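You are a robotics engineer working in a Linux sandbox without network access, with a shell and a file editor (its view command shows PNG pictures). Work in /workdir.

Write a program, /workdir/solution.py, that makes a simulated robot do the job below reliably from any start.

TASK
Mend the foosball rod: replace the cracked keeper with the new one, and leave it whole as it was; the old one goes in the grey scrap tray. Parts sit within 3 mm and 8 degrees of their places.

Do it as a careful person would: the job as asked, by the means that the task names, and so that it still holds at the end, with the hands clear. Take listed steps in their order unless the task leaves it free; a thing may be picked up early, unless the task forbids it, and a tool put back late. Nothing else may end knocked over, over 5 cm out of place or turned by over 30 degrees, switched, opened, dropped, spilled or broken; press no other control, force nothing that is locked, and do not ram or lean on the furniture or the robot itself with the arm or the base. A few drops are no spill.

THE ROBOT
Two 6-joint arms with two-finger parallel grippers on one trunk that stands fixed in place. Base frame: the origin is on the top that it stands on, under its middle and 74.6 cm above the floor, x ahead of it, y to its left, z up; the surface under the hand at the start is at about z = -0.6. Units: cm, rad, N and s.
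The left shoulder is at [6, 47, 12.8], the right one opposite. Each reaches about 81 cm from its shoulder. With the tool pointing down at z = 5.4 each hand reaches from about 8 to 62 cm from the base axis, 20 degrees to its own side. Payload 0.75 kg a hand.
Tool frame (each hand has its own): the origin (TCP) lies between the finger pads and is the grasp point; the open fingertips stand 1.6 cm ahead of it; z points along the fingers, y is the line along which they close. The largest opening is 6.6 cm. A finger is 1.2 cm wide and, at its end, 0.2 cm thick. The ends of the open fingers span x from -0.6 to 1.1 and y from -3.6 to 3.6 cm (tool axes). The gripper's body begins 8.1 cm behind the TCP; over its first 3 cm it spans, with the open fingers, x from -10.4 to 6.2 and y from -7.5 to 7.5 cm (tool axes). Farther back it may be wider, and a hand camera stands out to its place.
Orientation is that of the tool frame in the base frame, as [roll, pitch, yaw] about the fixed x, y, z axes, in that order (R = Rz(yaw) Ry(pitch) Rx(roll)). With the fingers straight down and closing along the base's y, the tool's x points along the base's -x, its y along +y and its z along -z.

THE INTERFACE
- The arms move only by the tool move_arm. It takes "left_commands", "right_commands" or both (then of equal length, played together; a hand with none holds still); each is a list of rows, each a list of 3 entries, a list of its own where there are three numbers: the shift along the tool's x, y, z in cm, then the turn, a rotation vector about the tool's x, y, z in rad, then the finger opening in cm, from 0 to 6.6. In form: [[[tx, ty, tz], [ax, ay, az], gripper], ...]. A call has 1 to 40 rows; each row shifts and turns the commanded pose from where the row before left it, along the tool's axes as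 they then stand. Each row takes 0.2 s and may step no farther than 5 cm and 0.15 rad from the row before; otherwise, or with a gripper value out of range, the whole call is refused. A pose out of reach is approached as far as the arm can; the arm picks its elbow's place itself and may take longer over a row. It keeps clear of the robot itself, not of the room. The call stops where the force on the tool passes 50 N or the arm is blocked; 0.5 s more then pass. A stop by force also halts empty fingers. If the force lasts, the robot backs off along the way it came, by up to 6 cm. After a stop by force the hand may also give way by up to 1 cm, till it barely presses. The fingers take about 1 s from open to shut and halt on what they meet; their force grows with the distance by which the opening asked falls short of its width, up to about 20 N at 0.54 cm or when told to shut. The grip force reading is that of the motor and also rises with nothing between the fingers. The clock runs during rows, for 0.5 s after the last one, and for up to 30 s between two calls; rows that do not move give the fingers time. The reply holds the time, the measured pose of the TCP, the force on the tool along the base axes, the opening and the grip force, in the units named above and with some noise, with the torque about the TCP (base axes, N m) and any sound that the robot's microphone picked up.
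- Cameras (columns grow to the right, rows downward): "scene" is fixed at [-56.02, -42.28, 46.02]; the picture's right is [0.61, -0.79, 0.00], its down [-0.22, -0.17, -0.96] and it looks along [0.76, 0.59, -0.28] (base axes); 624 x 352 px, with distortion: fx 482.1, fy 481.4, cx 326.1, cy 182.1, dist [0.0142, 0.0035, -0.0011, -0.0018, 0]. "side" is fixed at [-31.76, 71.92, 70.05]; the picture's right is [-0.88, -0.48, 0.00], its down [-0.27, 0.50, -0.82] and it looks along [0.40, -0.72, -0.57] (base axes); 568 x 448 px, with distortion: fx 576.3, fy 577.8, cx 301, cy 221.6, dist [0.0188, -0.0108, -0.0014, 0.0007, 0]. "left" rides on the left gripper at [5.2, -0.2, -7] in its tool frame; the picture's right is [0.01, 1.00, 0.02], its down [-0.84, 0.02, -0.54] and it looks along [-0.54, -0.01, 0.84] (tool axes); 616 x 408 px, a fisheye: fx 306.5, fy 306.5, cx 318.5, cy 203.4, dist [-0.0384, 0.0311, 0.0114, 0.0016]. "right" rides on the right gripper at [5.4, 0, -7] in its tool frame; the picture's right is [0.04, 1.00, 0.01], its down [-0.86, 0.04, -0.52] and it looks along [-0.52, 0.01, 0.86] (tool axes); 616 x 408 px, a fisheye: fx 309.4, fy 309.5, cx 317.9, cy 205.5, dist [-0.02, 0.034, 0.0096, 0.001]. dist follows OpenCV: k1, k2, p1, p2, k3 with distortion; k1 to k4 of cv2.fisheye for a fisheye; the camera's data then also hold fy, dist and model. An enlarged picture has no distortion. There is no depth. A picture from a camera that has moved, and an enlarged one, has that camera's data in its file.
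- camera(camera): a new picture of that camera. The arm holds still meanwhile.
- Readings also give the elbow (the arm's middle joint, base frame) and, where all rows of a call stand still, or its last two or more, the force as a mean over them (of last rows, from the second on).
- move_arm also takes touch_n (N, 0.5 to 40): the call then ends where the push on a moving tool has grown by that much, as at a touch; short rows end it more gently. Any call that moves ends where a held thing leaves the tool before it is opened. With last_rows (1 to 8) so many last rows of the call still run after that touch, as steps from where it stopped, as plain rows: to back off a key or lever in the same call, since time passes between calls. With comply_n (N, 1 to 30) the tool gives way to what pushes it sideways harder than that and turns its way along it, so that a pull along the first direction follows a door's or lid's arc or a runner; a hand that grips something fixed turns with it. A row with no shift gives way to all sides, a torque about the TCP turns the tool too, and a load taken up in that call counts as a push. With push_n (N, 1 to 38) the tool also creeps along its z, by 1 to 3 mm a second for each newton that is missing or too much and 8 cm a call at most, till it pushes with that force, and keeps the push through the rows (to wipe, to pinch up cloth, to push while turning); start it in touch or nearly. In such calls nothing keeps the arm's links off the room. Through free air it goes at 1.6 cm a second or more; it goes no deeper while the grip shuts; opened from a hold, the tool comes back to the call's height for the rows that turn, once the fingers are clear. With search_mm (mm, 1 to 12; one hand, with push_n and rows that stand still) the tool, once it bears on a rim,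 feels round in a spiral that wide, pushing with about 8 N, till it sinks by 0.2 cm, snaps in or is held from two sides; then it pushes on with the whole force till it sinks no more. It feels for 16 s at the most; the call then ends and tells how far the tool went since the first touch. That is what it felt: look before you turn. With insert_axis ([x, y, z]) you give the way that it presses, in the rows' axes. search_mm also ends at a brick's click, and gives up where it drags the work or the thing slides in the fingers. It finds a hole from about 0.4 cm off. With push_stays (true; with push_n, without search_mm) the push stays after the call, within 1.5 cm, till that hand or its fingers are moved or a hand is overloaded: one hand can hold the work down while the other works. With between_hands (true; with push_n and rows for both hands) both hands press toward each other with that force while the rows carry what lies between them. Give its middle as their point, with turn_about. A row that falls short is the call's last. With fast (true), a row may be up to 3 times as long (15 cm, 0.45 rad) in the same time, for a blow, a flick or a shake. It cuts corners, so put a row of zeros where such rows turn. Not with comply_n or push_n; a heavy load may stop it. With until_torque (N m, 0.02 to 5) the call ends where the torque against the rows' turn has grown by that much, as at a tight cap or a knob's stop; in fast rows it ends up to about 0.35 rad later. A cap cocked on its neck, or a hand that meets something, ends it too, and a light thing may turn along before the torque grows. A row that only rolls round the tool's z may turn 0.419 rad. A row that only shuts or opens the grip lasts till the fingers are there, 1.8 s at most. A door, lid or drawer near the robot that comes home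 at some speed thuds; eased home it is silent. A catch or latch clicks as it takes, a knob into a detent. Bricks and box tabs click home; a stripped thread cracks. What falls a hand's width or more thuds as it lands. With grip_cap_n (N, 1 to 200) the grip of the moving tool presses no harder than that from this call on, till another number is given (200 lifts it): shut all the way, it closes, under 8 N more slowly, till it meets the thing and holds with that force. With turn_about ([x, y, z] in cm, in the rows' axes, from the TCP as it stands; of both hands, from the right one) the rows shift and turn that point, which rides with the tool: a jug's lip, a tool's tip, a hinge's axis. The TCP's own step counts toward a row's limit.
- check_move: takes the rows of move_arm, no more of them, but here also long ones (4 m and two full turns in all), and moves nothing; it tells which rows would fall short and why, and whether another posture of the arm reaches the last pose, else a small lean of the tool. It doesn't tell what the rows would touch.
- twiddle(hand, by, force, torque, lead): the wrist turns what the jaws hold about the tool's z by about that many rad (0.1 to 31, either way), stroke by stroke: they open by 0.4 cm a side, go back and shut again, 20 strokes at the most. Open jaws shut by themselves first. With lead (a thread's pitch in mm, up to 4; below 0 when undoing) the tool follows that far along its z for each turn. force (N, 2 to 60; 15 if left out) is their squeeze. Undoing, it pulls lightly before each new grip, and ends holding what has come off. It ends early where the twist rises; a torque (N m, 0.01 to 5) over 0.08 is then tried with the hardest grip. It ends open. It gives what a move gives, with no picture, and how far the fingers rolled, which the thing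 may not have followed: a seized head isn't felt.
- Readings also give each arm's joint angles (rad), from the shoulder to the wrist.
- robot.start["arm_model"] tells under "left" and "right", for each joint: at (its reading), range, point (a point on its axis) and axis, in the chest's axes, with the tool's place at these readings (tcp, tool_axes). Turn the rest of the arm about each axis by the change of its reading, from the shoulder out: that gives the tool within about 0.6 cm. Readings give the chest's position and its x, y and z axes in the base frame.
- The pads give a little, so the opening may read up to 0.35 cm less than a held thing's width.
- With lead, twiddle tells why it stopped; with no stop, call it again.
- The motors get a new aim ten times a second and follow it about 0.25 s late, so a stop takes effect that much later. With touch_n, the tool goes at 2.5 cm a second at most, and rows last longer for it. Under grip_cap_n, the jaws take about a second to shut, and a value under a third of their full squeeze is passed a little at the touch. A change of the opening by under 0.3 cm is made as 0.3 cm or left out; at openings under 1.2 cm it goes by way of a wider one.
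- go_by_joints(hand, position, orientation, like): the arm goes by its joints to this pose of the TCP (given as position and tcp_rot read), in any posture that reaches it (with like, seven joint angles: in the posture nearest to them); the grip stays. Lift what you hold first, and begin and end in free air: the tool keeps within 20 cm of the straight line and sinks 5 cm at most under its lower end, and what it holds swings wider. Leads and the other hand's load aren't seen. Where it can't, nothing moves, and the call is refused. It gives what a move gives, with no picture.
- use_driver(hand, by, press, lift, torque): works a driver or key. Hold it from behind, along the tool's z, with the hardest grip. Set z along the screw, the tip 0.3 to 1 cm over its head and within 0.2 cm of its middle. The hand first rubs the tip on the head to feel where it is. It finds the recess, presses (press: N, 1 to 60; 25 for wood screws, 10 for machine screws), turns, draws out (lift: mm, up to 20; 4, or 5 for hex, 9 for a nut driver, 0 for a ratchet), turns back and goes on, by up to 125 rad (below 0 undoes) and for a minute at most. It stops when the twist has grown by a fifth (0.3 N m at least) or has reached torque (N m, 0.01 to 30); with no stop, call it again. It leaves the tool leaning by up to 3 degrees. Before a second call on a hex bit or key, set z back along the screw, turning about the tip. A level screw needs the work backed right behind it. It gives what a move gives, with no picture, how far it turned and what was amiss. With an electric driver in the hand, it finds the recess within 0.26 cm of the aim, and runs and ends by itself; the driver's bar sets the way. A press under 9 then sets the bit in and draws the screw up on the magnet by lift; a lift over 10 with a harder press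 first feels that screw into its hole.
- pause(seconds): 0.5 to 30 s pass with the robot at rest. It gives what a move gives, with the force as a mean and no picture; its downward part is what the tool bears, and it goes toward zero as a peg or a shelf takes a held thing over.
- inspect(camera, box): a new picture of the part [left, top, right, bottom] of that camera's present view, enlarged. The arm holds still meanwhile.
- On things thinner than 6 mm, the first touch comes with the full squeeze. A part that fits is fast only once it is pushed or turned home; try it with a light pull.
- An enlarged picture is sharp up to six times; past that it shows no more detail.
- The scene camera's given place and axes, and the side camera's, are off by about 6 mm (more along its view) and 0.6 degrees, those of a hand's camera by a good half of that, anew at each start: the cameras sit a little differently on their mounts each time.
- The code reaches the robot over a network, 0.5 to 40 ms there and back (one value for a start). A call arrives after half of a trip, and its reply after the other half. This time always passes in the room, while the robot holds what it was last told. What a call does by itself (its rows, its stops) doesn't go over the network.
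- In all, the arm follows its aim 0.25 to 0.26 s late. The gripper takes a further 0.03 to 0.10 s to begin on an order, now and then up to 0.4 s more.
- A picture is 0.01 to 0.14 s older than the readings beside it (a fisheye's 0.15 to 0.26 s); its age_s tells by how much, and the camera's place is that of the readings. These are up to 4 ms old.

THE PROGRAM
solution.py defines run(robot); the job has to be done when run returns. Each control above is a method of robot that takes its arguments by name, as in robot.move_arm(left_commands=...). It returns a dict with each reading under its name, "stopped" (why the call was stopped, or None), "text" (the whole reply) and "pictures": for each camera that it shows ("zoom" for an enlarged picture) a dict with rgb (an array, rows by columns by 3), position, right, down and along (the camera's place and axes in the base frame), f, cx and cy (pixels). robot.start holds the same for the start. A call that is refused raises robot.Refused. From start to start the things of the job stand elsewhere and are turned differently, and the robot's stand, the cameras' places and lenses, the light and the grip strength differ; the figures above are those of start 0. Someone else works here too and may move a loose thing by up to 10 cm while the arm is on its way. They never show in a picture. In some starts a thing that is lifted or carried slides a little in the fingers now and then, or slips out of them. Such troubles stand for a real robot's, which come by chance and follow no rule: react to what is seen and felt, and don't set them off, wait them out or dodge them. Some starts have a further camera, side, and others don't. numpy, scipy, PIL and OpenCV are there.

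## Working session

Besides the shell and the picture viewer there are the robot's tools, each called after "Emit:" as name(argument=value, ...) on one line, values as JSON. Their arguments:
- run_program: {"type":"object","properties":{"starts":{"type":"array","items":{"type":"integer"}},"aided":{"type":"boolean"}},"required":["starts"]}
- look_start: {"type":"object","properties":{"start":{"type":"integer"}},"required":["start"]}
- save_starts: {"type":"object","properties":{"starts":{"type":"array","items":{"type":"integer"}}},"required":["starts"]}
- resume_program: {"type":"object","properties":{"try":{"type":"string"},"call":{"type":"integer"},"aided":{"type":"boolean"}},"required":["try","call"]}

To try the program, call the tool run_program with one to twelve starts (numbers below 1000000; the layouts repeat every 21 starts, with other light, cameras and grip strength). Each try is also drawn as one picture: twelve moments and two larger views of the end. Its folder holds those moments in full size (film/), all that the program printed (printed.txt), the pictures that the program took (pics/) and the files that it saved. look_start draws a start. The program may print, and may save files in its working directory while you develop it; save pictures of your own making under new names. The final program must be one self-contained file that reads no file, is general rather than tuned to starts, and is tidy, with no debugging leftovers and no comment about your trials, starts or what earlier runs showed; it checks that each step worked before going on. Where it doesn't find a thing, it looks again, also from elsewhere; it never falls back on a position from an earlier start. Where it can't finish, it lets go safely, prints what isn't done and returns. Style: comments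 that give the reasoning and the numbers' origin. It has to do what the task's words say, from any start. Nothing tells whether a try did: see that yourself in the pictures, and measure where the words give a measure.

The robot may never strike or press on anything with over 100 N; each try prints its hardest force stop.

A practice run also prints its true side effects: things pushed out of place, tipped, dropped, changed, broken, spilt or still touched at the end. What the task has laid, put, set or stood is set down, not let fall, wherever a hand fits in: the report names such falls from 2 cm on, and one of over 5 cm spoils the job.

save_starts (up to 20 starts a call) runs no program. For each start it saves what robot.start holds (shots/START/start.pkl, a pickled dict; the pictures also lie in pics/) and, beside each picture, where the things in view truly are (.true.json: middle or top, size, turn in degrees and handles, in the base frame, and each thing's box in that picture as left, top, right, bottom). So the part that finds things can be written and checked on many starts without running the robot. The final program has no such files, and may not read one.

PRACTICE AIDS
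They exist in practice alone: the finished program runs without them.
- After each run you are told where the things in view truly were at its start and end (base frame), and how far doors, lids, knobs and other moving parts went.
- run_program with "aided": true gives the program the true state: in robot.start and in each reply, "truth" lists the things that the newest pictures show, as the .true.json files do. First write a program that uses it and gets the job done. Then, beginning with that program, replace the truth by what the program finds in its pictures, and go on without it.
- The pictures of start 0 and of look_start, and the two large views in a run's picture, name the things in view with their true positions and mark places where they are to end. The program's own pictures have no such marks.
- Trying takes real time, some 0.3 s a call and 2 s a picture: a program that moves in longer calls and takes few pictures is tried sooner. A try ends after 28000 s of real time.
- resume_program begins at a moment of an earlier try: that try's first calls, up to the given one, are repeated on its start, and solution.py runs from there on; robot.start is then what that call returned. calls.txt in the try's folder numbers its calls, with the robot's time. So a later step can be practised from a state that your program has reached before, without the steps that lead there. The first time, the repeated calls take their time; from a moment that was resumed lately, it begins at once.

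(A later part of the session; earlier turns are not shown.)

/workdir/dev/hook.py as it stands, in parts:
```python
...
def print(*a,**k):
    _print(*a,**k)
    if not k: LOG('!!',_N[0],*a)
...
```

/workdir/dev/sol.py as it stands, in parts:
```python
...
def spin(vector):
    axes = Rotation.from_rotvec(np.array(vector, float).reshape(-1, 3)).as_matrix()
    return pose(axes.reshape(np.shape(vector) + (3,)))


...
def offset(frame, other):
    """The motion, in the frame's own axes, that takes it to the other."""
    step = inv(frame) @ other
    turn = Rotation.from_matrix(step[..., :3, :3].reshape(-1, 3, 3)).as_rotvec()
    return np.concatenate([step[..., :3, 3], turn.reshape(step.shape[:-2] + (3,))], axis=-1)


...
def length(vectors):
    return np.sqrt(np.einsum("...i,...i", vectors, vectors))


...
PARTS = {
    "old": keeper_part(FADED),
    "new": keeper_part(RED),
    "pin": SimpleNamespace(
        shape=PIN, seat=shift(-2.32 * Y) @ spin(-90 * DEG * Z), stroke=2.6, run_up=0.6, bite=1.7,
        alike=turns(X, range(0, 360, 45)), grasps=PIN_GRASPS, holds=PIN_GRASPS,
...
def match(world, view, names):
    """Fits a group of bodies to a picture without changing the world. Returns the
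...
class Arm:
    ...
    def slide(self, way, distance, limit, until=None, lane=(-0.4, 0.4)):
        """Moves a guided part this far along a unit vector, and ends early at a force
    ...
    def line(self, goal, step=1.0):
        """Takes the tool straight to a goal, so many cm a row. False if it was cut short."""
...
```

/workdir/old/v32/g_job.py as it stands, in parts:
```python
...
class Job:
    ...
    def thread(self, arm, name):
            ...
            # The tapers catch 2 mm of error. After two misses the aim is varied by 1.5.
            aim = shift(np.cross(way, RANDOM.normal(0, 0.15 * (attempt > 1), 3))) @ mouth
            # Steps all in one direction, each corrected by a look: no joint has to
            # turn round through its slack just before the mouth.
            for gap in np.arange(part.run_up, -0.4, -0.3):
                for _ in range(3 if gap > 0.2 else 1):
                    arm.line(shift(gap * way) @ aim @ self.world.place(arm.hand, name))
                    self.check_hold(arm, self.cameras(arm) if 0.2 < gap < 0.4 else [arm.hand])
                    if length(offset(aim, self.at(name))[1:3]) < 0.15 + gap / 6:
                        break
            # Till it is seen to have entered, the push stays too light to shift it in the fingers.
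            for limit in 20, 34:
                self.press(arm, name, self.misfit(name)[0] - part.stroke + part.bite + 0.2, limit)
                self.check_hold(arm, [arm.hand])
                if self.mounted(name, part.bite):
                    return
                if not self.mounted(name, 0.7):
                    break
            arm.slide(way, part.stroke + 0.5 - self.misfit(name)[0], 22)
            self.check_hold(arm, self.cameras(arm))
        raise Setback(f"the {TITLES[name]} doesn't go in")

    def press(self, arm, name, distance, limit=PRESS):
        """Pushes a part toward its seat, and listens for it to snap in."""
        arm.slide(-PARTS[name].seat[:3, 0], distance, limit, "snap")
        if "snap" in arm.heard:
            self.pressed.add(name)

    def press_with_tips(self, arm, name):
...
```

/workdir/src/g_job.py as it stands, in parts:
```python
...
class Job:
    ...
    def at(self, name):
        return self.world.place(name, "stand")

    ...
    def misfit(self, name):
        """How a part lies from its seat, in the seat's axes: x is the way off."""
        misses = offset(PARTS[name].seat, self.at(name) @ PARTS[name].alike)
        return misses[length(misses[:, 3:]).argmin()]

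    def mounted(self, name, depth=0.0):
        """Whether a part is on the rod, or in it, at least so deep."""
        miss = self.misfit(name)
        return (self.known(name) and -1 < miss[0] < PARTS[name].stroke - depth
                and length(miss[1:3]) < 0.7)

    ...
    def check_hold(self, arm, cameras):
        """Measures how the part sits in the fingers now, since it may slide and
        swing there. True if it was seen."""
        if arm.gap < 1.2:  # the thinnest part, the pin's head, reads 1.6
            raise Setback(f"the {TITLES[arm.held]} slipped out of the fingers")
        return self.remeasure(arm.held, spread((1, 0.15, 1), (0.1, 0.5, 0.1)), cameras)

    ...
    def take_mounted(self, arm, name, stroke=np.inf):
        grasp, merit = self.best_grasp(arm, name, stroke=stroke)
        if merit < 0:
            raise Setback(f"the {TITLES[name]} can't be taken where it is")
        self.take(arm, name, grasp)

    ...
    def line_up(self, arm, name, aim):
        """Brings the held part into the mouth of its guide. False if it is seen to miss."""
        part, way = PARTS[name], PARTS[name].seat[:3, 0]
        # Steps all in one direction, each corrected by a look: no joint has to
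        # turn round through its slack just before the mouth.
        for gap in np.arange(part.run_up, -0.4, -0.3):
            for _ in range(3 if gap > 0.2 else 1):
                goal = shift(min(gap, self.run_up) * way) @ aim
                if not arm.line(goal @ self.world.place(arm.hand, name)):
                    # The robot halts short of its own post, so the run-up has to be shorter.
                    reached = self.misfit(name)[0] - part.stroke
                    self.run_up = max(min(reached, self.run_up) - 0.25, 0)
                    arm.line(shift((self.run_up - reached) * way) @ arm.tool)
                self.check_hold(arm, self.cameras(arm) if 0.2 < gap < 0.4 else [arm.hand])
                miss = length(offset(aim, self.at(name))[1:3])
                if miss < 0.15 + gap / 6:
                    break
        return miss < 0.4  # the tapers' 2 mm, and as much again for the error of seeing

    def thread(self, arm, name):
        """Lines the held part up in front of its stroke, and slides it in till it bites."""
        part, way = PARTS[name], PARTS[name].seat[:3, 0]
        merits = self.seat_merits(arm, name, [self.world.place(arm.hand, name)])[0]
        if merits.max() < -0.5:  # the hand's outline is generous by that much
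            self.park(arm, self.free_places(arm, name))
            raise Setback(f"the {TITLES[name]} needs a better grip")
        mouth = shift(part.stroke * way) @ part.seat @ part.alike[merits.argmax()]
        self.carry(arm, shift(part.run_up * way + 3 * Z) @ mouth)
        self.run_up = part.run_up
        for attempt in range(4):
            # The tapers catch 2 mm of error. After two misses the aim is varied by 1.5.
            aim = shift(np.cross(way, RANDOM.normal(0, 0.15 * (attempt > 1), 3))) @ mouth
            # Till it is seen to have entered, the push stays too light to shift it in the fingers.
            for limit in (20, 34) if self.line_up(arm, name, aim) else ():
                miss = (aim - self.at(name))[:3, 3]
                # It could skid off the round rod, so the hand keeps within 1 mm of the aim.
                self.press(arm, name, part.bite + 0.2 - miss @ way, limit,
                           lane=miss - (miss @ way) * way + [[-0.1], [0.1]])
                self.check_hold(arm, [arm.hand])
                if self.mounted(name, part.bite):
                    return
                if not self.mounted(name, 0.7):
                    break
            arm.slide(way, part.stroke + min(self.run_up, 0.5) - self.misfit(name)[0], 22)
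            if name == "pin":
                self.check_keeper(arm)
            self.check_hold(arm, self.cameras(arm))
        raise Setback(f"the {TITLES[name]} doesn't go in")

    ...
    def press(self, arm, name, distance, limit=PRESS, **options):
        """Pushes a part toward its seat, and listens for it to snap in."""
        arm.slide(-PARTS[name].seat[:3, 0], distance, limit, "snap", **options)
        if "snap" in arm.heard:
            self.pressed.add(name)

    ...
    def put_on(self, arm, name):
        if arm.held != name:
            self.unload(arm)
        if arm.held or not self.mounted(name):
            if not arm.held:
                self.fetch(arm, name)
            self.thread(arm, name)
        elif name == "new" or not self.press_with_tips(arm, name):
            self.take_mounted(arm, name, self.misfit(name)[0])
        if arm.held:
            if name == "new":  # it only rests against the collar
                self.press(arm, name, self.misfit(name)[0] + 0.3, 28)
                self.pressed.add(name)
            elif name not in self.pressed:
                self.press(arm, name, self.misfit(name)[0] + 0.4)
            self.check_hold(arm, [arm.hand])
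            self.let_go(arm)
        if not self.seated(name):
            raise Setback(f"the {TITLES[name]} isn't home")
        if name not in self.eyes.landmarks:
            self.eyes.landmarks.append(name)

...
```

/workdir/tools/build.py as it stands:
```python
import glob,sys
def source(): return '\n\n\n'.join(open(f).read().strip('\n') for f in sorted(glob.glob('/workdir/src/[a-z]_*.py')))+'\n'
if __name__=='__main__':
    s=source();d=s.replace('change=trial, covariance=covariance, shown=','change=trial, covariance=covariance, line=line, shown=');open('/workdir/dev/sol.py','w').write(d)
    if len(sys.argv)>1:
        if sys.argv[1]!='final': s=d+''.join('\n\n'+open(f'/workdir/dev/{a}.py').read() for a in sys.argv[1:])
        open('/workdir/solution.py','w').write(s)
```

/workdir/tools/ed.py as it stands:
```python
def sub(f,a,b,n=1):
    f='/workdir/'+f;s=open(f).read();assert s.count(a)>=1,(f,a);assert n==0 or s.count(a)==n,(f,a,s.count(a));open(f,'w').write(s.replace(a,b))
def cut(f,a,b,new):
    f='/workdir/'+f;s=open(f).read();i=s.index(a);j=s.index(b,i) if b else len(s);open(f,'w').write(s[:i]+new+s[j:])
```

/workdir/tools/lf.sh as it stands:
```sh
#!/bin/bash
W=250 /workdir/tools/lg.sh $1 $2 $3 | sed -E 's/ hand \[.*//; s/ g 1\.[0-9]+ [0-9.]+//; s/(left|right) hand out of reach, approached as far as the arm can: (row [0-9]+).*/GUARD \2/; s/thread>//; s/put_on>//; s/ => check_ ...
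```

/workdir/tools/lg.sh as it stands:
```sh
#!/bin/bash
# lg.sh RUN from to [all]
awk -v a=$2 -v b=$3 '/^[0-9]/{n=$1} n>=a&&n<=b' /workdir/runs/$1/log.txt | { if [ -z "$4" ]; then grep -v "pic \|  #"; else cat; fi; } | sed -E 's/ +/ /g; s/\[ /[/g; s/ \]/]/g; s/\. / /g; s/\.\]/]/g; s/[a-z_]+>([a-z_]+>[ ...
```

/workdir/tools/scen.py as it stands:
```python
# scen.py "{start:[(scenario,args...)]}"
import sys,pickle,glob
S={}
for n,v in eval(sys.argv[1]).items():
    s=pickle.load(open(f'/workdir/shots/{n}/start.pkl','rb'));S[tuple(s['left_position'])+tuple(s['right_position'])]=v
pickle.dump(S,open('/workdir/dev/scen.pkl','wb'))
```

```bash
cd /workdir && cat > /tmp/s.py <<'E'
import re,glob,sys,numpy as np
S={'pin':(2.6,1.7),'new':(14.7,3),'bumper':(2.03,1.5)}
for f in sorted(glob.glob('/workdir/runs/*/log.txt')):
    run=f.split('/')[-2]
    if run<'022': continue
    last='';seq=[];Fm=0
    for l in open(f):
        m=re.match(r'(\d+) t\d+ (\w) (\S+) (\d+) p \[(.*?)\] F \[(.*?)\]',l)
        if m: last=m[3];n=m[1];Fm=max(Fm,np.abs(np.array(m[6].split(),float)[:2]).max()) if 'press' in last else 0
        if m and 'press' not in last and seq:
            if len(seq)>1: print(run,n,*seq)
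            seq=[]
        m=re.match(r'\s+=> check_hold (\w+) \[(.*?)\]',l)
        if m and 'thread>press' in last:
            v=np.array(m[2].split(),float);seq.append(f'{m[1]} depth {S[m[1]][0]-v[0]:.2f} lat {np.hypot(*v[1:3]):.2f} F{Fm:.0f} |');Fm=0
E
python3 /tmp/s.py; W=150 tools/lg.sh 040_start11 270 290;  W=150 tools/lg.sh 040_start13 298 310
```

```text
022_start202 311 pin depth 0.71 lat 0.52 F20 | pin depth -4.14 lat 1.32 F36 |
029_start54 317 pin depth 1.38 lat 0.04 F8 | pin depth 1.63 lat 0.16 F9 |
029_start54 394 pin depth 1.09 lat 0.40 F11 | pin depth 1.04 lat 0.71 F9 |
030_start12 327 pin depth 1.56 lat 0.04 F8 | pin depth 1.57 lat 0.37 F14 |
033_start54 304 pin depth 1.28 lat 0.06 F9 | pin depth 1.38 lat 0.36 F10 |
034_start306 315 pin depth 0.72 lat 0.43 F22 | pin depth 1.11 lat 0.54 F36 |
036_start222 322 pin depth 1.53 lat 0.04 F10 | pin depth 2.00 lat 0.05 F9 |
036_start330 308 pin depth 0.73 lat 0.13 F21 | pin depth 1.92 lat 0.09 F12 |
040_start3 304 pin depth 0.71 lat 0.62 F21 | pin depth 2.76 lat 0.42 F19 |
270 t326 r put_on>press>slide 5 p [8.45 0.04 0.64] F [8 0 -1] g 2.77 33.1
271 t328 r put_on>press>slide 5 p [6.94 0.06 0.68] F [9 0 0] g 2.77 32.5
272 t329 r put_on>press>slide 5 p [5.46 0.02 0.67] F [10 0 3] g 2.77 32.9
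273 t331 r put_on>press>slide 5 p [3.96 0.03 0.68] F [10 -0 1] g 2.77 32.7
274 t332 r put_on>press>slide 5 p [2.84 0.03 0.65] F [10 -0 1] g 2.77 33.0
275 t334 r put_on>press>slide 5 p [2 0.05 0.68] F [10 -0 2] g 2.77 32.6
276 t335 r put_on>press>slide 5 p [1.42 0.04 0.68] F [10 0 1] g 2.77 33.5
277 t337 r put_on>press>slide 5 p [1.37 0.06 0.68] F [22 -0 5] g 2.77 32.1
278 t339 r put_on>press>slide 9 p [1.36 0.07 0.68] F [20 -0 3] g 2.77 32.7
279 t342 r put_on>press>slide 9 p [1.36 0.07 0.68] F [21 1 5] g 2.77 33.0
280 t344 r put_on>press>slide 9 p [0.64 0.04 0.78] F [30 -0 1] g 2.77 32.9
281 t346 r put_on>press>slide>relax 7 p [0.59 0.03 0.76] F [4 -1 -2] g 2.77 33.0
 => check_hold new [0.76 0.06 0.12 0.68 0.37 -0.21] hand [0.28 0 0.62] x [-0.99 0 0.17]
283 t348 r put_on>let_go>grip 5 p [0.56 0.05 0.74] F [-1 0 1] g 4.27 0.1
284 t352 r put_on>let_go 14 p [1.72 -0.07 6.96] F [-1 1 -6] g 4.27 0.0
 => let_go new [0.72 0.01 0.01 -0.76 -0.13 -0.19]
!! 287 Setback: the new keeper isn't home.
288 t354 r recover>relax 7 p [1.73 -0.2 7.08] F [-3 1 -3] g 4.27 0.1
289 t358 r retire>travel 17 p [21.78 4.15 14.54] F [-7 1 3] g 4.27 0.1
290 t360 r put_on>take_mounted>take>grip 5 p [21.78 4.15 14.54] F [-8 1 3] g 4.27 0.2
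 => stayed bumper [10.73 -7.66 -8.4 0.87 -0.26 -0.4]
299 t363 r put_on>fetch>take>grip 5 p [24.52 5.77 14.97] F [-5 1 2] g 3.36 0.1
300 t368 r put_on>fetch>take>travel 22 p [16.49 -0.19 7.37] F [-2 -0 4] g 3.36 0.0
301 t373 r put_on>fetch>take>travel 21 p [14.66 -10.22 -2.62] F [-1 -1 4] g 3.36 0.0
 => stayed pin [5.26 11.48 -9.15 -20.99 -10.1 50.19]
 => stayed pin [5.26 11.48 -9.14 21 9.79 50.15]
306 t376 r put_on>fetch>take>settle 9 p [13.42 -9.3 -5.54] F [-1 -2 4] g 3.36 0.1
 => stayed pin [5.3 11.48 -9.13 -21 -10.21 49.85]
308 t378 r put_on>fetch>take>settle 9 p [12.36 -8.29 -8.41] F [21 1 18] g 3.33 0.1
309 t380 r put_on>fetch>take>settle 7 p [12.88 -8.65 -7.17] F [0 1 -5] g 3.36 0.0
!! 309 Setback: the hand met something.
310 t382 r recover>relax 7 p [12.85 -8.69 -7.15] F [-1 -0 -3] g 3.36 0.1
```

```bash
cd /workdir && cat > /tmp/s.py <<'E'
import re,glob,sys,numpy as np,collections
R=collections.defaultdict(list)
for f in sorted(glob.glob('/workdir/runs/*/log.txt')):
    run=f.split('/')[-2]
    if run<'022': continue
    prev=None;seq=[]
    for l in open(f):
        m=re.match(r'(\d+) t\d+ (\w) (\S+) (\d+) p \[(.*?)\] F \[(.*?)\] g (\S+)',l)
        if not m: continue
        p=np.array(m[5].split(),float)
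        if m[3].endswith('slide'):
            if not seq: seq=[prev];kind=m[3];g=float(m[7])
            seq.append(p)
        elif seq:
            ax=2 if 'set_down' in kind or 'unload>slide' in kind else (1 if abs(seq[0][1])>1.5 else 0)
            d=np.delete(np.array(seq)-seq[0],ax,1);k=re.sub(r'.*?(thread|take_off|set_down|press_with_tips|recover)',r'\1',kind).replace('put_on>','')
            R[k,ax].append((round(np.abs(d).max(),2),run,m[1]));seq=[]
        prev=p
for k,v in R.items(): v.sort();print(k,len(v),'med',v[len(v)//2][0],'top',[(float(a),b[-8:],c) for a,b,c in v[-3:]])
E
python3 /tmp/s.py
```

```text
('take_off>slide', 0) 226 med 0.46 top [(1.14, '_start31', '86'), (1.67, 'start212', '63'), (1.67, '_start28', '64')]
('set_down>slide', 2) 254 med 0.12 top [(0.5, 'start325', '216'), (0.56, 'start330', '213'), (0.73, 'start206', '184')]
('take_off>slide', 1) 175 med 0.34 top [(0.85, 'start326', '114'), (0.86, 'start210', '114'), (0.9, '_start30', '110')]
('thread>press>slide', 0) 220 med 0.09 top [(0.18, '_start17', '280'), (0.21, '7_start0', '213'), (0.21, 'start320', '403')]
('step>press>slide', 0) 213 med 0.07 top [(0.17, '7_start2', '233'), (0.25, '_start28', '263'), (0.54, '7_start3', '273')]
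('thread>press>slide', 1) 158 med 0.15 top [(1.06, 'start202', '342'), (1.5, '_start13', '368'), (2.14, '_start13', '449')]
('step>press>slide', 1) 101 med 0.06 top [(0.18, '7_start3', '341'), (0.19, '7_start0', '268'), (0.22, '_start54', '295')]
('thread>slide', 1) 50 med 0.22 top [(0.93, '_start54', '352'), (1.0, '_start13', '582'), (1.59, '_start13', '453')]
('take_offset_down>slide', 2) 10 med 0.23 top [(0.27, 'start214', '144'), (0.3, '_start31', '60'), (0.41, 'start220', '69')]
('thread>slide', 0) 40 med 0.47 top [(1.01, '_start27', '881'), (1.54, '_start27', '742'), (2.32, '_start27', '772')]
('unload>slide', 2) 2 med 3.0 top [(0.81, '_start29', '333'), (3.0, '_start13', '622')]
('press_with_tips>press>slide', 1) 12 med 0.33 top [(0.73, 'start327', '322'), (0.81, '0_start7', '575'), (1.02, '0_start7', '545')]
('threadset_down>slide', 2) 1 med 0.03 top [(0.03, '_start27', '645')]
('recover>slide', 1) 2 med 0.05 top [(0.01, '_start33', '246'), (0.05, '_start12', '289')]
('assemble>step>press>slide', 0) 11 med 0.07 top [(0.11, '0_start7', '274'), (0.14, '0_start3', '265'), (0.14, '0_start7', '742')]
('assemble>step>press>slide', 1) 4 med 0.07 top [(0.07, '0_start7', '517'), (0.07, '0_start7', '784'), (0.08, '_start11', '418')]
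```

```bash
cd /workdir && cat > /tmp/e.py <<'E'
import sys;sys.path.insert(0,'/workdir/tools')
from ed import *
J='src/g_job.py'
sub(J,'''into the mouth of its guide. False if it is seen to miss."""''','''into the mouth of its guide."""''')
sub(J,'''                miss = length(offset(aim, self.at(name))[1:3])
                if miss < 0.15 + gap / 6:
                    break
        return miss < 0.4  # the tapers' 2 mm, and as much again for the error of seeing
''','''                if length(offset(aim, self.at(name))[1:3]) < 0.15 + gap / 6:
                    break

    def enter(self, arm, name, aim):
        """Pushes a part that is lined up till it bites. False if it doesn't."""
        part, way = PARTS[name], PARTS[name].seat[:3, 0]
        # From some 15 N on, a part that has missed shifts in the fingers. So a harder push
        # needs it to be seen within its taper's reach, and the hardest past the taper.
        for limit, within, depth in (14, 0.5, -1), (20, 0.25, 0), (34, 0.25, 0.7):
            if length(self.misfit(name)[1:3]) > within or not self.mounted(name, depth):
                break
            # Since it could skid on the round rod, the hand keeps within 1 mm of the aim.
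            miss = (aim - self.at(name))[:3, 3]
            self.press(arm, name, part.bite + 0.2 - miss @ way, limit,
                       lane=miss - (miss @ way) * way + [[-0.1], [0.1]])
            self.check_hold(arm, [arm.hand])
            if self.mounted(name, part.bite):
                return True
        return False
''')
cut(J,'''            # Till it is seen to have entered''','''            arm.slide(way, part.stroke + min(self.run_up''','''            self.line_up(arm, name, aim)
            if self.enter(arm, name, aim):
                return
''')
E
python3 /tmp/e.py; sed -n '/    def line_up/,/    def press_with_tips/p' src/g_job.py; python3 tools/scen.py "{3:[('noside',),('skid',0.35,-0.2)],12:[('skid',0.4,0.2)],8:[('noside',),('skid',0.7,0)],33:[('skid',-0.2,-0.3)],4:[('skid',0.1,0.4)],54:[]}"; python3 tools/build.py hook inject; awk 'length>100' src/*.py
```

```text
    def line_up(self, arm, name, aim):
        """Brings the held part into the mouth of its guide."""
        part, way = PARTS[name], PARTS[name].seat[:3, 0]
        # Steps all in one direction, each corrected by a look: no joint has to
        # turn round through its slack just before the mouth.
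        for gap in np.arange(part.run_up, -0.4, -0.3):
            for _ in range(3 if gap > 0.2 else 1):
                goal = shift(min(gap, self.run_up) * way) @ aim
                if not arm.line(goal @ self.world.place(arm.hand, name)):
                    # The robot halts short of its own post, so the run-up has to be shorter.
                    reached = self.misfit(name)[0] - part.stroke
                    self.run_up = max(min(reached, self.run_up) - 0.25, 0)
                    arm.line(shift((self.run_up - reached) * way) @ arm.tool)
                self.check_hold(arm, self.cameras(arm) if 0.2 < gap < 0.4 else [arm.hand])
                if length(offset(aim, self.at(name))[1:3]) < 0.15 + gap / 6:
                    break

    def enter(self, arm, name, aim):
        """Pushes a part that is lined up till it bites. False if it doesn't."""
        part, way = PARTS[name], PARTS[name].seat[:3, 0]
        # From some 15 N on, a part that has missed shifts in the fingers. So a harder push
        # needs it to be seen within its taper's reach, and the hardest past the taper.
        for limit, within, depth in (14, 0.5, -1), (20, 0.25, 0), (34, 0.25, 0.7):
            if length(self.misfit(name)[1:3]) > within or not self.mounted(name, depth):
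                break
            # Since it could skid on the round rod, the hand keeps within 1 mm of the aim.
            miss = (aim - self.at(name))[:3, 3]
            self.press(arm, name, part.bite + 0.2 - miss @ way, limit,
                       lane=miss - (miss @ way) * way + [[-0.1], [0.1]])
            self.check_hold(arm, [arm.hand])
            if self.mounted(name, part.bite):
                return True
        return False

    def thread(self, arm, name):
        """Lines the held part up in front of its stroke, and slides it in till it bites."""
        part, way = PARTS[name], PARTS[name].seat[:3, 0]
        merits = self.seat_merits(arm, name, [self.world.place(arm.hand, name)])[0]
        if merits.max() < -0.5:  # the hand's outline is generous by that much
            self.park(arm, self.free_places(arm, name))
            raise Setback(f"the {TITLES[name]} needs a better grip")
        mouth = shift(part.stroke * way) @ part.seat @ part.alike[merits.argmax()]
        self.carry(arm, shift(part.run_up * way + 3 * Z) @ mouth)
        self.run_up = part.run_up
        for attempt in range(4):
            # The tapers catch 2 mm of error. After two misses the aim is varied by 1.5.
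            aim = shift(np.cross(way, RANDOM.normal(0, 0.15 * (attempt > 1), 3))) @ mouth
            self.line_up(arm, name, aim)
            if self.enter(arm, name, aim):
                return
            arm.slide(way, part.stroke + min(self.run_up, 0.5) - self.misfit(name)[0], 22)
            if name == "pin":
                self.check_keeper(arm)
            self.check_hold(arm, self.cameras(arm))
        raise Setback(f"the {TITLES[name]} doesn't go in")

    def check_keeper(self, arm):
        """A pin that misses the rod's hole can drag the keeper along the rod."""
        self.world.loosen("new", spread((0.5, 0, 0), (0.1, 0, 0)))
        if not (self.eyes.look("new", self.world.fixed + [arm.hand]) and self.seated("new")):
            self.eyes.landmarks = ["stand"]
            self.pressed.discard("new")
            raise Setback("the new keeper has left its seat")

    def press(self, arm, name, distance, limit=PRESS, **options):
        """Pushes a part toward its seat, and listens for it to snap in."""
        arm.slide(-PARTS[name].seat[:3, 0], distance, limit, "snap", **options)
        if "snap" in arm.heard:
            self.pressed.add(name)

    def press_with_tips(self, arm, name):
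```

Emit:
run_program(starts=[3,12,8,33,4,54], aided=true)

```text
start 3: the program ran to its end; ended at 691 s after 459 calls; force stops 0; side effects: none; picture: runs/041_start3/film.png
truly, at the start (base frame, cm): new keeper middle [17.3, -14.1, 6.5], turned 101.0 degrees; yellow lock pin middle [13.6, 0.1, 9.9], turned -100.0 degrees; black end bumper middle [12.4, -12.4, 9.9], turned 80.0 degrees; cracked keeper middle [14.6, 0.0, 7.8], turned -100.0 degrees; grey scrap tray top [0.8, 19.6, 0.4], turned -96.0 degrees; leaflet middle [37.3, -9.9, 13.2], turned -93.0 degrees; grey scrap tray middle [0.8, 19.6, 1.8], turned -96.0 degrees; figure holder middle [-1.7, -10.6, 1.6], turned -108.0 degrees
truly, at the end (base frame, cm): new keeper middle [14.5, -0.1, 7.8], turned 80.0 degrees; yellow lock pin middle [13.7, 0.1, 10.0], turned -100.0 degrees; black end bumper middle [12.4, -12.4, 9.9], turned 170.0 degrees; cracked keeper middle [0.6, 18.2, 2.2], turned -92.0 degrees; grey scrap tray top [1.0, 19.1, 0.4], turned -97.0 degrees; leaflet middle [37.3, -9.9, 13.2], turned -93.0 degrees; figure holder middle [-1.7, -10.6, 1.6], turned -108.0 degrees; grey scrap tray middle [1.0, 19.1, 1.8], turned -97.0 degrees
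SCENARIO [('noside',), ('skid', 0.35, -0.2)]
SKIDDED
Setback: the new keeper has left its seat.
Setback: the lock pin isn't home.
The rod is mended.

start 12: the program ran to its end; ended at 647 s after 509 calls; force stops 0; side effects: none; picture: runs/041_start12/film.png
truly, at the start (base frame, cm): new keeper middle [11.9, -20.7, 5.7], turned -77.0 degrees; yellow lock pin middle [8.4, -2.2, 9.2], turned -104.0 degrees; black end bumper middle [6.2, -14.6, 9.2], turned 76.0 degrees; cracked keeper middle [9.4, -2.4, 7.1], turned -104.0 degrees; grey scrap tray top [0.2, 17.8, -0.4], turned -97.0 degrees; leaflet middle [36.4, -11.6, 12.5], turned -111.0 degrees; figure holder middle [-0.3, -12.1, 0.9], turned 64.0 degrees; grey scrap tray middle [0.2, 17.8, 1.1], turned -97.0 degrees
truly, at the end (base frame, cm): new keeper middle [9.4, -2.4, 7.1], turned -104.0 degrees; yellow lock pin middle [8.5, -2.2, 9.2], turned -104.0 degrees; black end bumper middle [6.2, -14.6, 9.2], turned 166.0 degrees; cracked keeper middle [-0.7, 17.0, 1.4], turned 63.0 degrees; grey scrap tray top [0.2, 17.8, -0.4], turned -97.0 degrees; leaflet middle [36.4, -11.6, 12.5], turned -111.0 degrees; figure holder middle [-0.3, -12.1, 0.9], turned 64.0 degrees; grey scrap tray middle [0.2, 17.8, 1.1], turned -97.0 degrees
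SCENARIO [('skid', 0.4, 0.2)]
SKIDDED
Setback: the new keeper has left its seat.
Setback: the new keeper has left its seat.
The rod is mended.

start 8: the program ran to its end; ended at 554 s after 402 calls; force stops 0; side effects: none; picture: runs/041_start8/film.png
truly, at the start (base frame, cm): new keeper middle [-0.3, -19.8, 6.2], turned 76.0 degrees; yellow lock pin middle [10.0, -0.9, 9.6], turned -104.0 degrees; black end bumper middle [7.8, -13.3, 9.6], turned 76.0 degrees; cracked keeper middle [10.9, -1.1, 7.5], turned -104.0 degrees; grey scrap tray top [-0.4, 20.3, 0.0], turned -94.0 degrees; leaflet middle [32.0, -9.0, 12.9], turned -88.0 degrees; grey scrap tray middle [-0.4, 20.3, 1.5], turned -94.0 degrees
truly, at the end (base frame, cm): new keeper middle [10.9, -1.1, 7.5], turned 76.0 degrees; yellow lock pin middle [9.9, -0.9, 9.6], turned -105.0 degrees; black end bumper middle [7.8, -13.3, 9.6], turned 166.0 degrees; cracked keeper middle [-0.5, 18.8, 1.8], turned 80.0 degrees; grey scrap tray top [-0.4, 20.3, 0.0], turned -94.0 degrees; leaflet middle [32.0, -9.0, 12.9], turned -88.0 degrees; grey scrap tray middle [-0.4, 20.3, 1.5], turned -94.0 degrees; figure holder middle [-8.8, -12.1, 1.3], turned -126.0 degrees
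SCENARIO [('noside',), ('skid', 0.7, 0)]
SKIDDED
Setback: the new keeper has left its seat.
The rod is mended.

start 33: the program ran to its end; ended at 508 s after 417 calls; force stops 0; side effects: none; picture: runs/041_start33/film.png
truly, at the start (base frame, cm): new keeper middle [11.9, -20.7, 5.7], turned -77.0 degrees; yellow lock pin middle [8.4, -2.2, 9.2], turned -104.0 degrees; black end bumper middle [6.2, -14.6, 9.2], turned 76.0 degrees; cracked keeper middle [9.4, -2.4, 7.1], turned -104.0 degrees; grey scrap tray top [0.2, 17.8, -0.4], turned -97.0 degrees; leaflet middle [36.4, -11.6, 12.5], turned -111.0 degrees; figure holder middle [-0.3, -12.1, 0.9], turned 64.0 degrees; grey scrap tray middle [0.2, 17.8, 1.1], turned -97.0 degrees
truly, at the end (base frame, cm): new keeper middle [9.3, -2.4, 7.1], turned -104.0 degrees; yellow lock pin middle [8.5, -2.2, 9.2], turned -105.0 degrees; black end bumper middle [6.2, -14.6, 9.2], turned 166.0 degrees; cracked keeper middle [-0.2, 16.9, 1.4], turned 67.0 degrees; grey scrap tray top [0.2, 17.8, -0.4], turned -97.0 degrees; leaflet middle [36.4, -11.6, 12.5], turned -111.0 degrees; figure holder middle [-0.3, -12.1, 0.9], turned 64.0 degrees; grey scrap tray middle [0.2, 17.8, 1.1], turned -97.0 degrees
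SCENARIO [('skid', -0.2, -0.3)]
SKIDDED
The rod is mended.

start 4: the program ran to its end; ended at 528 s after 432 calls; force stops 0; side effects: none; picture: runs/041_start4/film.png
truly, at the start (base frame, cm): new keeper middle [23.7, -7.5, 5.9], turned -54.0 degrees; yellow lock pin middle [19.6, -1.0, 9.4], turned -94.0 degrees; black end bumper middle [19.7, -13.6, 9.4], turned 86.0 degrees; cracked keeper middle [20.6, -1.1, 7.3], turned -94.0 degrees; grey scrap tray top [9.0, 17.2, -0.2], turned -95.0 degrees; leaflet middle [41.2, 8.8, 12.6], turned -95.0 degrees; figure holder middle [13.2, -11.0, 1.1], turned -53.0 degrees; grey scrap tray middle [9.0, 17.2, 1.2], turned -95.0 degrees
truly, at the end (base frame, cm): new keeper middle [20.6, -1.2, 7.3], turned -94.0 degrees; yellow lock pin middle [19.7, -1.1, 9.4], turned -93.0 degrees; black end bumper middle [19.7, -13.6, 9.4], turned 176.0 degrees; cracked keeper middle [9.5, 16.5, 1.6], turned 108.0 degrees; grey scrap tray top [9.1, 18.0, -0.2], turned -95.0 degrees; figure holder middle [13.2, -11.0, 1.1], turned -53.0 degrees; grey scrap tray middle [9.1, 18.0, 1.2], turned -95.0 degrees; leaflet middle [41.2, 8.8, 12.6], turned -95.0 degrees
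SCENARIO [('skid', 0.1, 0.4)]
SKIDDED
The rod is mended.

start 54: the program ran to its end; ended at 510 s after 415 calls; force stops 0; side effects: none; picture: runs/041_start54/film.png
truly, at the start (base frame, cm): new keeper middle [11.9, -20.7, 5.7], turned -77.0 degrees; yellow lock pin middle [8.4, -2.2, 9.2], turned -104.0 degrees; black end bumper middle [6.2, -14.6, 9.2], turned 76.0 degrees; cracked keeper middle [9.4, -2.4, 7.1], turned -104.0 degrees; grey scrap tray top [0.2, 17.8, -0.4], turned -97.0 degrees; leaflet middle [36.4, -11.6, 12.5], turned -111.0 degrees; grey scrap tray middle [0.2, 17.8, 1.1], turned -97.0 degrees; figure holder middle [-0.3, -12.1, 0.9], turned 64.0 degrees
truly, at the end (base frame, cm): new keeper middle [9.3, -2.4, 7.1], turned -104.0 degrees; yellow lock pin middle [8.5, -2.2, 9.2], turned -105.0 degrees; black end bumper middle [6.2, -14.6, 9.2], turned 166.0 degrees; cracked keeper middle [0.3, 16.8, 1.4], turned 97.0 degrees; grey scrap tray top [0.1, 18.1, -0.4], turned -97.0 degrees; leaflet middle [36.4, -11.6, 12.5], turned -111.0 degrees; figure holder middle [-0.3, -12.1, 0.9], turned 64.0 degrees; grey scrap tray middle [0.1, 18.1, 1.1], turned -97.0 degrees
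SCENARIO []
Setback: the hand met something.
The rod is mended.
```

```bash
cd /workdir && n=$(grep 'met something' runs/041_start54/log.txt | awk '{print $2}'); W=190 tools/lg.sh 041_start54 $((n-8)) $((n+1)); echo; n=$(grep 'left its seat' runs/041_start12/log.txt | awk '{print $2}' | tail -1); W=150 tools/lg.sh 041_start12 $((n-38)) $((n+16)) | sed -E 's/ hand \[.*//'
```

```text
 => stayed new [17.15 7 -1.33 0.01 -0.17 27.13]
105 t110 l take_mounted>take>settle 6 p [-2.69 -4.2 6.74] F [2 -0 -3] g 3.41 0.1
107 t113 l take_mounted>take>settle 9 p [-1.52 -3.67 4.16] F [1 -0 4] g 3.41 0.1
108 t114 l take_mounted>take>settle 6 p [-1.59 -3.47 3.64] F [-6 -2 -0] g 3.41 0.1
110 t116 l take_mounted>take>settle 9 p [-0.38 -2.95 0.98] F [-8 -2 1] g 3.41 0.2 left hand out of reach, approached as far as the arm can: row 5 (row 5: the arm would meet the robot's body;
111 t118 l take_mounted>take>settle 8 p [-1.01 -3.09 1.74] F [10 3 -2] g 3.41 0.1
!! 111 Setback: the hand met something.
112 t120 l recover>relax 7 p [-1.14 -3.16 1.53] F [9 3 -0] g 3.41 0.0

 => check_hold pin [-6.02 -36.35 13.87 7.75 -27.06 -103.59]
329 t437 l put_on>thread>carry>travel 36 p [-0.6 -5.87 2.78] F [-8 -2 -0] g 1.67 21.9
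 => check_hold pin [3.29 -0.44 2.23 -1.29 -1.74 -0.87]
333 t439 l put_on>thread>line_up 8 p [-0.37 -5.77 1.87] F [-2 -0 2] g 1.67 22.0 left hand out of reach, approached as far as the arm can: row 3 (row 3
334 t440 l put_on>thread>line_up 6 p [-0.44 -5.55 1.69] F [-7 -2 -0] g 1.67 21.9
 => check_hold pin [3 -0.19 1.06 -0.84 -1.07 -0.17]
336 t442 l put_on>thread>line_up 7 p [-0.22 -5.49 1.45] F [-2 -0 1] g 1.67 21.5 left hand out of reach, approached as far as the arm can: row 2 (row 2
337 t443 l put_on>thread>line_up 6 p [-0.27 -5.23 1.29] F [-7 -2 -0] g 1.67 22.1
 => check_hold pin [2.69 -0.06 0.67 -0.89 -0.54 -0.21]
339 t445 l put_on>thread>line_up 6 p [-0.28 -5.11 0.37] F [1 1 4] g 1.67 21.5
 => check_hold pin [2.56 -0.04 -0.24 -0.78 -0.43 0.26]
341 t447 l put_on>thread>line_up 6 p [-0.21 -5.21 0.31] F [11 3 -1] g 1.67 22.0
 => check_hold pin [2.67 0.01 -0.31 -0.21 0.12 -0.05]
345 t449 l put_on>thread>line_up 6 p [-0.25 -5.38 0.56] F [0 0 -6] g 1.67 21.4
 => check_hold pin [2.84 -0.02 -0.05 -0.11 -0.52 0.01]
349 t451 l put_on>thread>line_up 6 p [-0.18 -5.29 0.73] F [4 0 -3] g 1.67 21.8
 => check_hold pin [2.73 0.08 0.12 0.27 -0.03 -0.19]
351 t453 l put_on>thread>line_up 6 p [-0.19 -4.91 0.75] F [-6 -2 -0] g 1.67 22.0
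 => check_hold pin [2.35 0.06 0.16 0.38 0.49 -0.09]
353 t455 l put_on>thread>enter>press>slide 5 p [-0.09 -4.58 0.85] F [-8 -2 -0] g 1.67 22.5
354 t456 l put_on>thread>enter>press>slide 5 p [-0.11 -4.47 0.83] F [-9 -5 0] g 1.67 22.3
355 t459 l put_on>thread>enter>press>slide 9 p [-0.1 -4.47 0.84] F [-4 -10 1] g 1.67 21.9
356 t461 l put_on>thread>enter>press>slide 9 p [-0.11 -4.46 0.82] F [-3 -13 0] g 1.67 21.9
357 t463 l put_on>thread>enter>press>slide 9 p [-0.1 -4.46 0.84] F [-9 -17 -2] g 1.67 21.9
358 t465 l put_on>thread>enter>press>slide>relax 7 p [-0.1 -4.46 0.86] F [-4 -3 -1] g 1.67 22.1
 => check_hold pin [1.91 0.17 0.24 0.5 -0.13 -0.06]
360 t467 l put_on>thread>slide 5 p [-0.14 -4.46 0.83] F [6 2 -2] g 1.67 21.9
361 t469 l put_on>thread>slide 9 p [-0.08 -5.17 0.66] F [10 3 -1] g 1.67 21.7
362 t471 l put_on>thread>slide 5 p [-0.1 -5.38 0.6] F [6 2 -3] g 1.67 21.5
363 t473 l put_on>thread>slide>relax 7 p [-0.12 -5.25 0.59] F [4 -0 -1] g 1.67 21.8
!! 366 Setback: the new keeper has left its seat.
367 t475 l recover>relax 7 p [-0.11 -5.2 0.61] F [6 0 -0] g 1.67 22.0
368 t480 l retire>travel 21 p [-16.1 4.82 8.33] F [8 4 1] g 1.67 21.7
369 t484 l retire>travel 21 p [-36.47 3.69 14.94] F [3 5 2] g 1.67 22.2
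370 t486 r put_on>take_mounted>take>grip 5 p [21.34 12.37 15.16] F [-7 1 3] g 4.28 0.1
371 t491 r put_on>take_mounted>take>travel 19 p [1.36 0.78 7.06] F [8 2 -1] g 4.28 0.0
373 t492 r put_on>take_mounted>take>settle 6 p [0.95 0.84 7.63] F [1 0 -3] g 4.28 0.1
375 t495 r put_on>take_mounted>take>settle 9 p [0.46 0.37 3.96] F [-2 0 4] g 4.28 0.0
377 t497 r put_on>take_mounted>take>settle 9 p [-0.1 0.11 0.79] F [-2 0 4] g 4.28 0.1
379 t499 r put_on>take_mounted>take>grip 5 p [-0.14 0.1 0.73] F [-2 0 6] g 2.79 22.2
 => check_hold new [-0.04 0 -0.01 -6.34 -0.1 0.06]
381 t501 r put_on>press>slide 5 p [-0.14 0.1 0.74] F [14 1 2] g 2.79 21.8
382 t503 r put_on>press>slide 9 p [-0.15 0.09 0.74] F [22 2 1] g 2.79 21.5
```

```bash
cd /workdir && grep -h "let_go new" runs/04[01]_*/log.txt | sed -E 's/ +/ /g' | cut -c1-80; python3 - <<'E'
import re,glob,numpy as np
v=[]
for f in sorted(glob.glob('/workdir/runs/0[23]*/log.txt')):
    for l in open(f):
        m=re.match(r'\s+=> let_go new \[(.*?)\]',l)
        if m:
            a=np.array(m[1].split(),float)
            if abs(a[0])<1: v.append(a[3])
v=np.array(v);print(len(v),v.std(),np.sort(np.abs(v))[-6:])
E
```

```text
 => let_go new [ 0.72 0.01 0.01 -0.76 -0.13 -0.19]
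 => let_go new [-0.02 -0.05 0.03 0.74 -0.16 -0.03]
 => let_go new [-0.02 0.03 0.02 -3.36 -0.2 -0.07]
 => let_go new [-0.04 -0.03 -0.02 1.48 -0.18 -0.06]
 => let_go new [-0.03 -0. 0.01 0.21 -0.13 -0.25]
 => let_go new [24.72 7.48 -1.3 0.53 -0.27 29.94]
 => let_go new [-0.05 0.04 -0.01 -1.71 -0.14 0.08]
 => let_go new [-0.05 0.03 -0.02 -0.99 0.02 0.27]
 => let_go new [-0.05 0.03 0.01 -1.84 -0.01 -0.09]
 => let_go new [-0.02 -0.05 0.01 1.35 -0.18 0.02]
 => let_go new [-0.01 0.04 0.03 -3.21 -0.15 0.09]
 => let_go new [-0.03 0.03 0.02 -1.21 -0.18 0.12]
 => let_go new [24.97 7.47 -1.31 0.45 -0.18 30.31]
 => let_go new [-0.04 0.04 0. -1.59 -0.12 0.09]
 => let_go new [-0.03 -0.07 -0.01 4.03 -0.04 0.05]
 => let_go new [-0.03 -0.05 0. 1.89 -0.15 0.03]
 => let_go new [25.01 -7.39 -1.49 0.07 -0.05 30.42]
 => let_go new [-0.02 0.02 0.02 -1.48 -0.15 -0.04]
 => let_go new [-0.02 -0.06 0.01 1.58 -0.04 0.03]
 => let_go new [-0.05 0.02 0. -0.54 -0.3 -0.04]
 => let_go new [-0.06 0.01 0. -0.34 -0.28 -0.02]
108 1.316216310956934 [1.84 1.92 1.97 2.19 2.32 2.93]
```

```bash
cd /workdir && cat > /tmp/e.py <<'E'
import sys;sys.path.insert(0,'/workdir/tools')
from ed import *
J='src/g_job.py'
sub(J,'''            self.take_mounted(arm, name, self.misfit(name)[0])
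        if arm.held:''','''            self.take_mounted(arm, name, self.misfit(name)[0])
            if name == "new":  # friction on the rod can keep it from hanging upright
                arm.line(spin(-self.misfit(name)[3] * X) @ arm.tool)
        if arm.held:''')
E
python3 /tmp/e.py; python3 tools/scen.py "{11:[('skid',0.5,0.5)],12:[('skid',0.3,-0.45)],6:[('noside',),('skid',0.45,0.45)],14:[('skid',1.3,-0.3)]}"; python3 tools/build.py hook inject; awk 'length>100' src/*.py
```

```text
(no output)
```

Emit:
run_program(starts=[11,12,6,14], aided=true)

```text
start 11: the program ran to its end; ended at 556 s after 466 calls; force stops 0; side effects: none; picture: runs/042_start11/film.png
truly, at the start (base frame, cm): 
truly, at the end (base frame, cm): 
SCENARIO [('skid', 0.5, 0.5)]
SKIDDED
Setback: the new keeper has left its seat.
The rod is mended.

start 12: the program ran to its end; ended at 526 s after 450 calls; force stops 0; side effects: none; picture: runs/042_start12/film.png
truly, at the start (base frame, cm): new keeper middle [11.9, -20.7, 5.7], turned -77.0 degrees; yellow lock pin middle [8.4, -2.2, 9.2], turned -104.0 degrees; black end bumper middle [6.2, -14.6, 9.2], turned 76.0 degrees; cracked keeper middle [9.4, -2.4, 7.1], turned -104.0 degrees; grey scrap tray top [0.2, 17.8, -0.4], turned -97.0 degrees; leaflet middle [36.4, -11.6, 12.5], turned -111.0 degrees; figure holder middle [-0.3, -12.1, 0.9], turned 64.0 degrees; grey scrap tray middle [0.2, 17.8, 1.1], turned -97.0 degrees
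truly, at the end (base frame, cm): new keeper middle [9.4, -2.5, 7.1], turned -105.0 degrees; yellow lock pin middle [8.4, -2.2, 9.2], turned -105.0 degrees; black end bumper middle [6.2, -14.6, 9.2], turned -14.0 degrees; cracked keeper middle [-1.7, 16.7, 1.4], turned 73.0 degrees; grey scrap tray top [0.2, 17.8, -0.4], turned -97.0 degrees; leaflet middle [36.4, -11.6, 12.5], turned -111.0 degrees; figure holder middle [-0.3, -12.1, 0.9], turned 64.0 degrees; grey scrap tray middle [0.2, 17.8, 1.1], turned -97.0 degrees
SCENARIO [('skid', 0.3, -0.45)]
SKIDDED
Setback: the bumper doesn't show where it was.
The rod is mended.

start 6: the program ran to its end; ended at 550 s after 398 calls; force stops 0; side effects: none; picture: runs/042_start6/film.png
truly, at the start (base frame, cm): new keeper middle [26.3, -10.4, 6.3], turned -112.0 degrees; yellow lock pin middle [17.0, -1.4, 9.8], turned -92.0 degrees; black end bumper middle [17.5, -14.0, 9.8], turned 88.0 degrees; cracked keeper middle [18.0, -1.4, 7.7], turned -92.0 degrees; grey scrap tray top [2.9, 17.1, 0.1], turned -103.0 degrees; leaflet middle [45.3, 5.5, 13.0], turned -88.0 degrees; grey scrap tray middle [2.9, 17.1, 1.4], turned -103.0 degrees; figure holder middle [1.8, -15.4, 1.5], turned -148.0 degrees
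truly, at the end (base frame, cm): new keeper middle [18.0, -1.4, 7.7], turned -92.0 degrees; yellow lock pin middle [17.1, -1.4, 9.8], turned -92.0 degrees; black end bumper middle [17.5, -14.0, 9.8], turned 178.0 degrees; cracked keeper middle [2.7, 17.1, 1.9], turned 79.0 degrees; grey scrap tray top [2.9, 17.1, 0.1], turned -103.0 degrees; figure holder middle [1.8, -15.4, 1.5], turned -148.0 degrees; grey scrap tray middle [2.9, 17.1, 1.4], turned -103.0 degrees; leaflet middle [45.3, 5.5, 13.0], turned -88.0 degrees
SCENARIO [('noside',), ('skid', 0.45, 0.45)]
SKIDDED
Setback: the new keeper has left its seat.
The rod is mended.

start 14: the program ran to its end; ended at 571 s after 449 calls; force stops 0; side effects: none; picture: runs/042_start14/film.png
truly, at the start (base frame, cm): new keeper middle [22.5, -13.7, 6.3], turned -59.0 degrees; yellow lock pin middle [16.5, -1.5, 9.8], turned -94.0 degrees; black end bumper middle [16.7, -14.1, 9.8], turned 86.0 degrees; cracked keeper middle [17.5, -1.6, 7.7], turned -94.0 degrees; grey scrap tray top [2.4, 18.6, 0.2], turned -105.0 degrees; leaflet middle [43.6, 4.6, 13.1], turned -85.0 degrees; figure holder middle [7.3, -11.4, 1.5], turned -104.0 degrees; grey scrap tray middle [2.4, 18.6, 1.6], turned -105.0 degrees
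truly, at the end (base frame, cm): new keeper middle [17.5, -1.5, 7.7], turned -94.0 degrees; yellow lock pin middle [16.5, -1.5, 9.8], turned -94.0 degrees; black end bumper middle [16.7, -14.1, 9.8], turned 176.0 degrees; cracked keeper middle [1.9, 17.6, 2.0], turned 70.0 degrees; grey scrap tray top [2.4, 18.6, 0.2], turned -105.0 degrees; figure holder middle [7.3, -11.4, 1.5], turned -104.0 degrees; grey scrap tray middle [2.4, 18.6, 1.6], turned -105.0 degrees; leaflet middle [43.6, 4.6, 13.1], turned -85.0 degrees
SCENARIO [('skid', 1.3, -0.3)]
SKIDDED
Setback: the new keeper has left its seat.
The rod is mended.
```

```bash
cd /workdir && for r in 11 12 6 14; do echo == $r; n=$(grep 'left its seat' runs/042_start$r/log.txt | awk '{print $2}' | head -1); [ -n "$n" ] && W=130 tools/lg.sh 042_start$r $((n+10)) $((n+30)) | sed -E 's/ hand \[.*//' | grep -v 'settle\|travel\|pin'; done
```

```text
== 11
312 t382 r put_on>take_mounted>take>grip 5 p [0.61 -0.03 0.55] F [0 1 4] g 2.78 33.4
 => check_hold new [0.69 -0.09 0.02 -7.42 -0.19 -0.48]
314 t384 r step>put_on 7 p [0.54 -0 0.53] F [-10 2 4] g 2.78 33.7
315 t386 r put_on>press>slide 5 p [0.48 -0.1 0.53] F [10 1 2] g 2.78 33.0
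316 t388 r put_on>press>slide 9 p [0.25 -0.12 0.54] F [10 2 0] g 2.78 32.9
317 t390 r put_on>press>slide 5 p [-0.06 -0.11 0.57] F [10 1 -1] g 2.78 33.0
318 t391 r put_on>press>slide 5 p [-0.13 -0.1 0.53] F [19 1 0] g 2.78 33.2
319 t394 r put_on>press>slide 9 p [-0.13 -0.11 0.53] F [21 2 3] g 2.78 33.2
320 t396 r put_on>press>slide 9 p [-0.14 -0.1 0.52] F [29 2 5] g 2.78 32.7
321 t398 r put_on>press>slide>relax 7 p [-0.13 -0.1 0.52] F [5 2 0] g 2.78 33.1
 => check_hold new [-0 -0.07 0.02 0.3 -0.13 -0.46]
323 t401 r put_on>let_go>grip 5 p [-0.14 -0.11 0.52] F [-1 -0 0] g 4.28 0.1
324 t404 r put_on>let_go 14 p [1.07 -0.53 6.71] F [-0 1 -5] g 4.28 0.0
 => let_go new [-0.02 -0.06 0.02 1.58 -0.13 -0.14]
== 12
== 6
287 t408 r put_on>take_mounted>take>grip 5 p [0.27 -0.02 0.47] F [-0 -1 4] g 2.77 32.8
 => check_hold new [0.34 -0.02 -0 -4.37 -0.09 -0.22]
289 t410 r step>put_on 6 p [0.23 0.03 0.49] F [-11 3 1] g 2.77 33.0
290 t412 r put_on>press>slide 5 p [0.06 0.02 0.48] F [9 -2 0] g 2.77 32.8
291 t413 r put_on>press>slide 5 p [-0.12 0.02 0.48] F [11 -2 -1] g 2.77 32.7
292 t415 r put_on>press>slide 5 p [-0.13 0 0.47] F [18 -2 -1] g 2.77 32.9
293 t417 r put_on>press>slide 9 p [-0.13 0 0.47] F [21 -2 -1] g 2.77 33.1
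294 t419 r put_on>press>slide 9 p [-0.14 0 0.47] F [23 -1 -1] g 2.77 32.9
295 t422 r put_on>press>slide 9 p [-0.14 0 0.47] F [31 -2 -1] g 2.77 32.9
296 t424 r put_on>press>slide>relax 7 p [-0.14 -0 0.47] F [1 0 0] g 2.77 32.9
 => check_hold new [-0.02 0.05 0.01 -0.27 -0.11 -0.16]
298 t426 r put_on>let_go>grip 5 p [-0.13 0.03 0.47] F [4 -0 -1] g 4.27 0.0
299 t429 r put_on>let_go 14 p [1.14 -0.12 7.07] F [-0 -0 -6] g 4.27 0.1
 => let_go new [-0.05 0.03 -0.02 -1.3 -0.03 0.01]
== 14
319 t418 r put_on>take_mounted>take>grip 5 p [1.3 0.04 0.48] F [0 -1 -1] g 2.75 28.0
 => check_hold new [1.38 0.09 -0 5.56 -0.06 -0.22]
321 t421 r step>put_on 7 p [1.27 0.06 0.49] F [9 -2 0] g 2.75 27.8
322 t422 r put_on>press>slide 5 p [1 0.06 0.52] F [9 -2 -0] g 2.75 28.0
323 t424 r put_on>press>slide 5 p [0.68 0.06 0.49] F [10 -2 0] g 2.75 28.0
324 t425 r put_on>press>slide 5 p [0.37 0.06 0.48] F [10 -2 0] g 2.75 28.1
325 t427 r put_on>press>slide 5 p [0.05 0.06 0.49] F [10 -3 0] g 2.75 27.7
326 t428 r put_on>press>slide 5 p [-0.07 0.06 0.48] F [14 -3 0] g 2.75 28.2
327 t430 r put_on>press>slide 5 p [-0.08 0.07 0.49] F [19 -3 0] g 2.75 28.6
328 t432 r put_on>press>slide 9 p [-0.09 0.08 0.48] F [26 -3 0] g 2.75 27.9
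329 t435 r put_on>press>slide 9 p [-0.1 0.07 0.48] F [31 -4 0] g 2.75 27.8
330 t436 r put_on>press>slide>relax 7 p [-0.1 0.09 0.48] F [4 -1 0] g 2.75 27.6
 => check_hold new [-0.04 0.08 0 -0.2 -0.14 0.16]
332 t438 r put_on>let_go>grip 5 p [-0.19 0.09 0.49] F [1 -1 1] g 4.25 0.1
333 t442 r put_on>let_go 14 p [0.96 0.36 7.05] F [0 -1 -5] g 4.25 0.1
```

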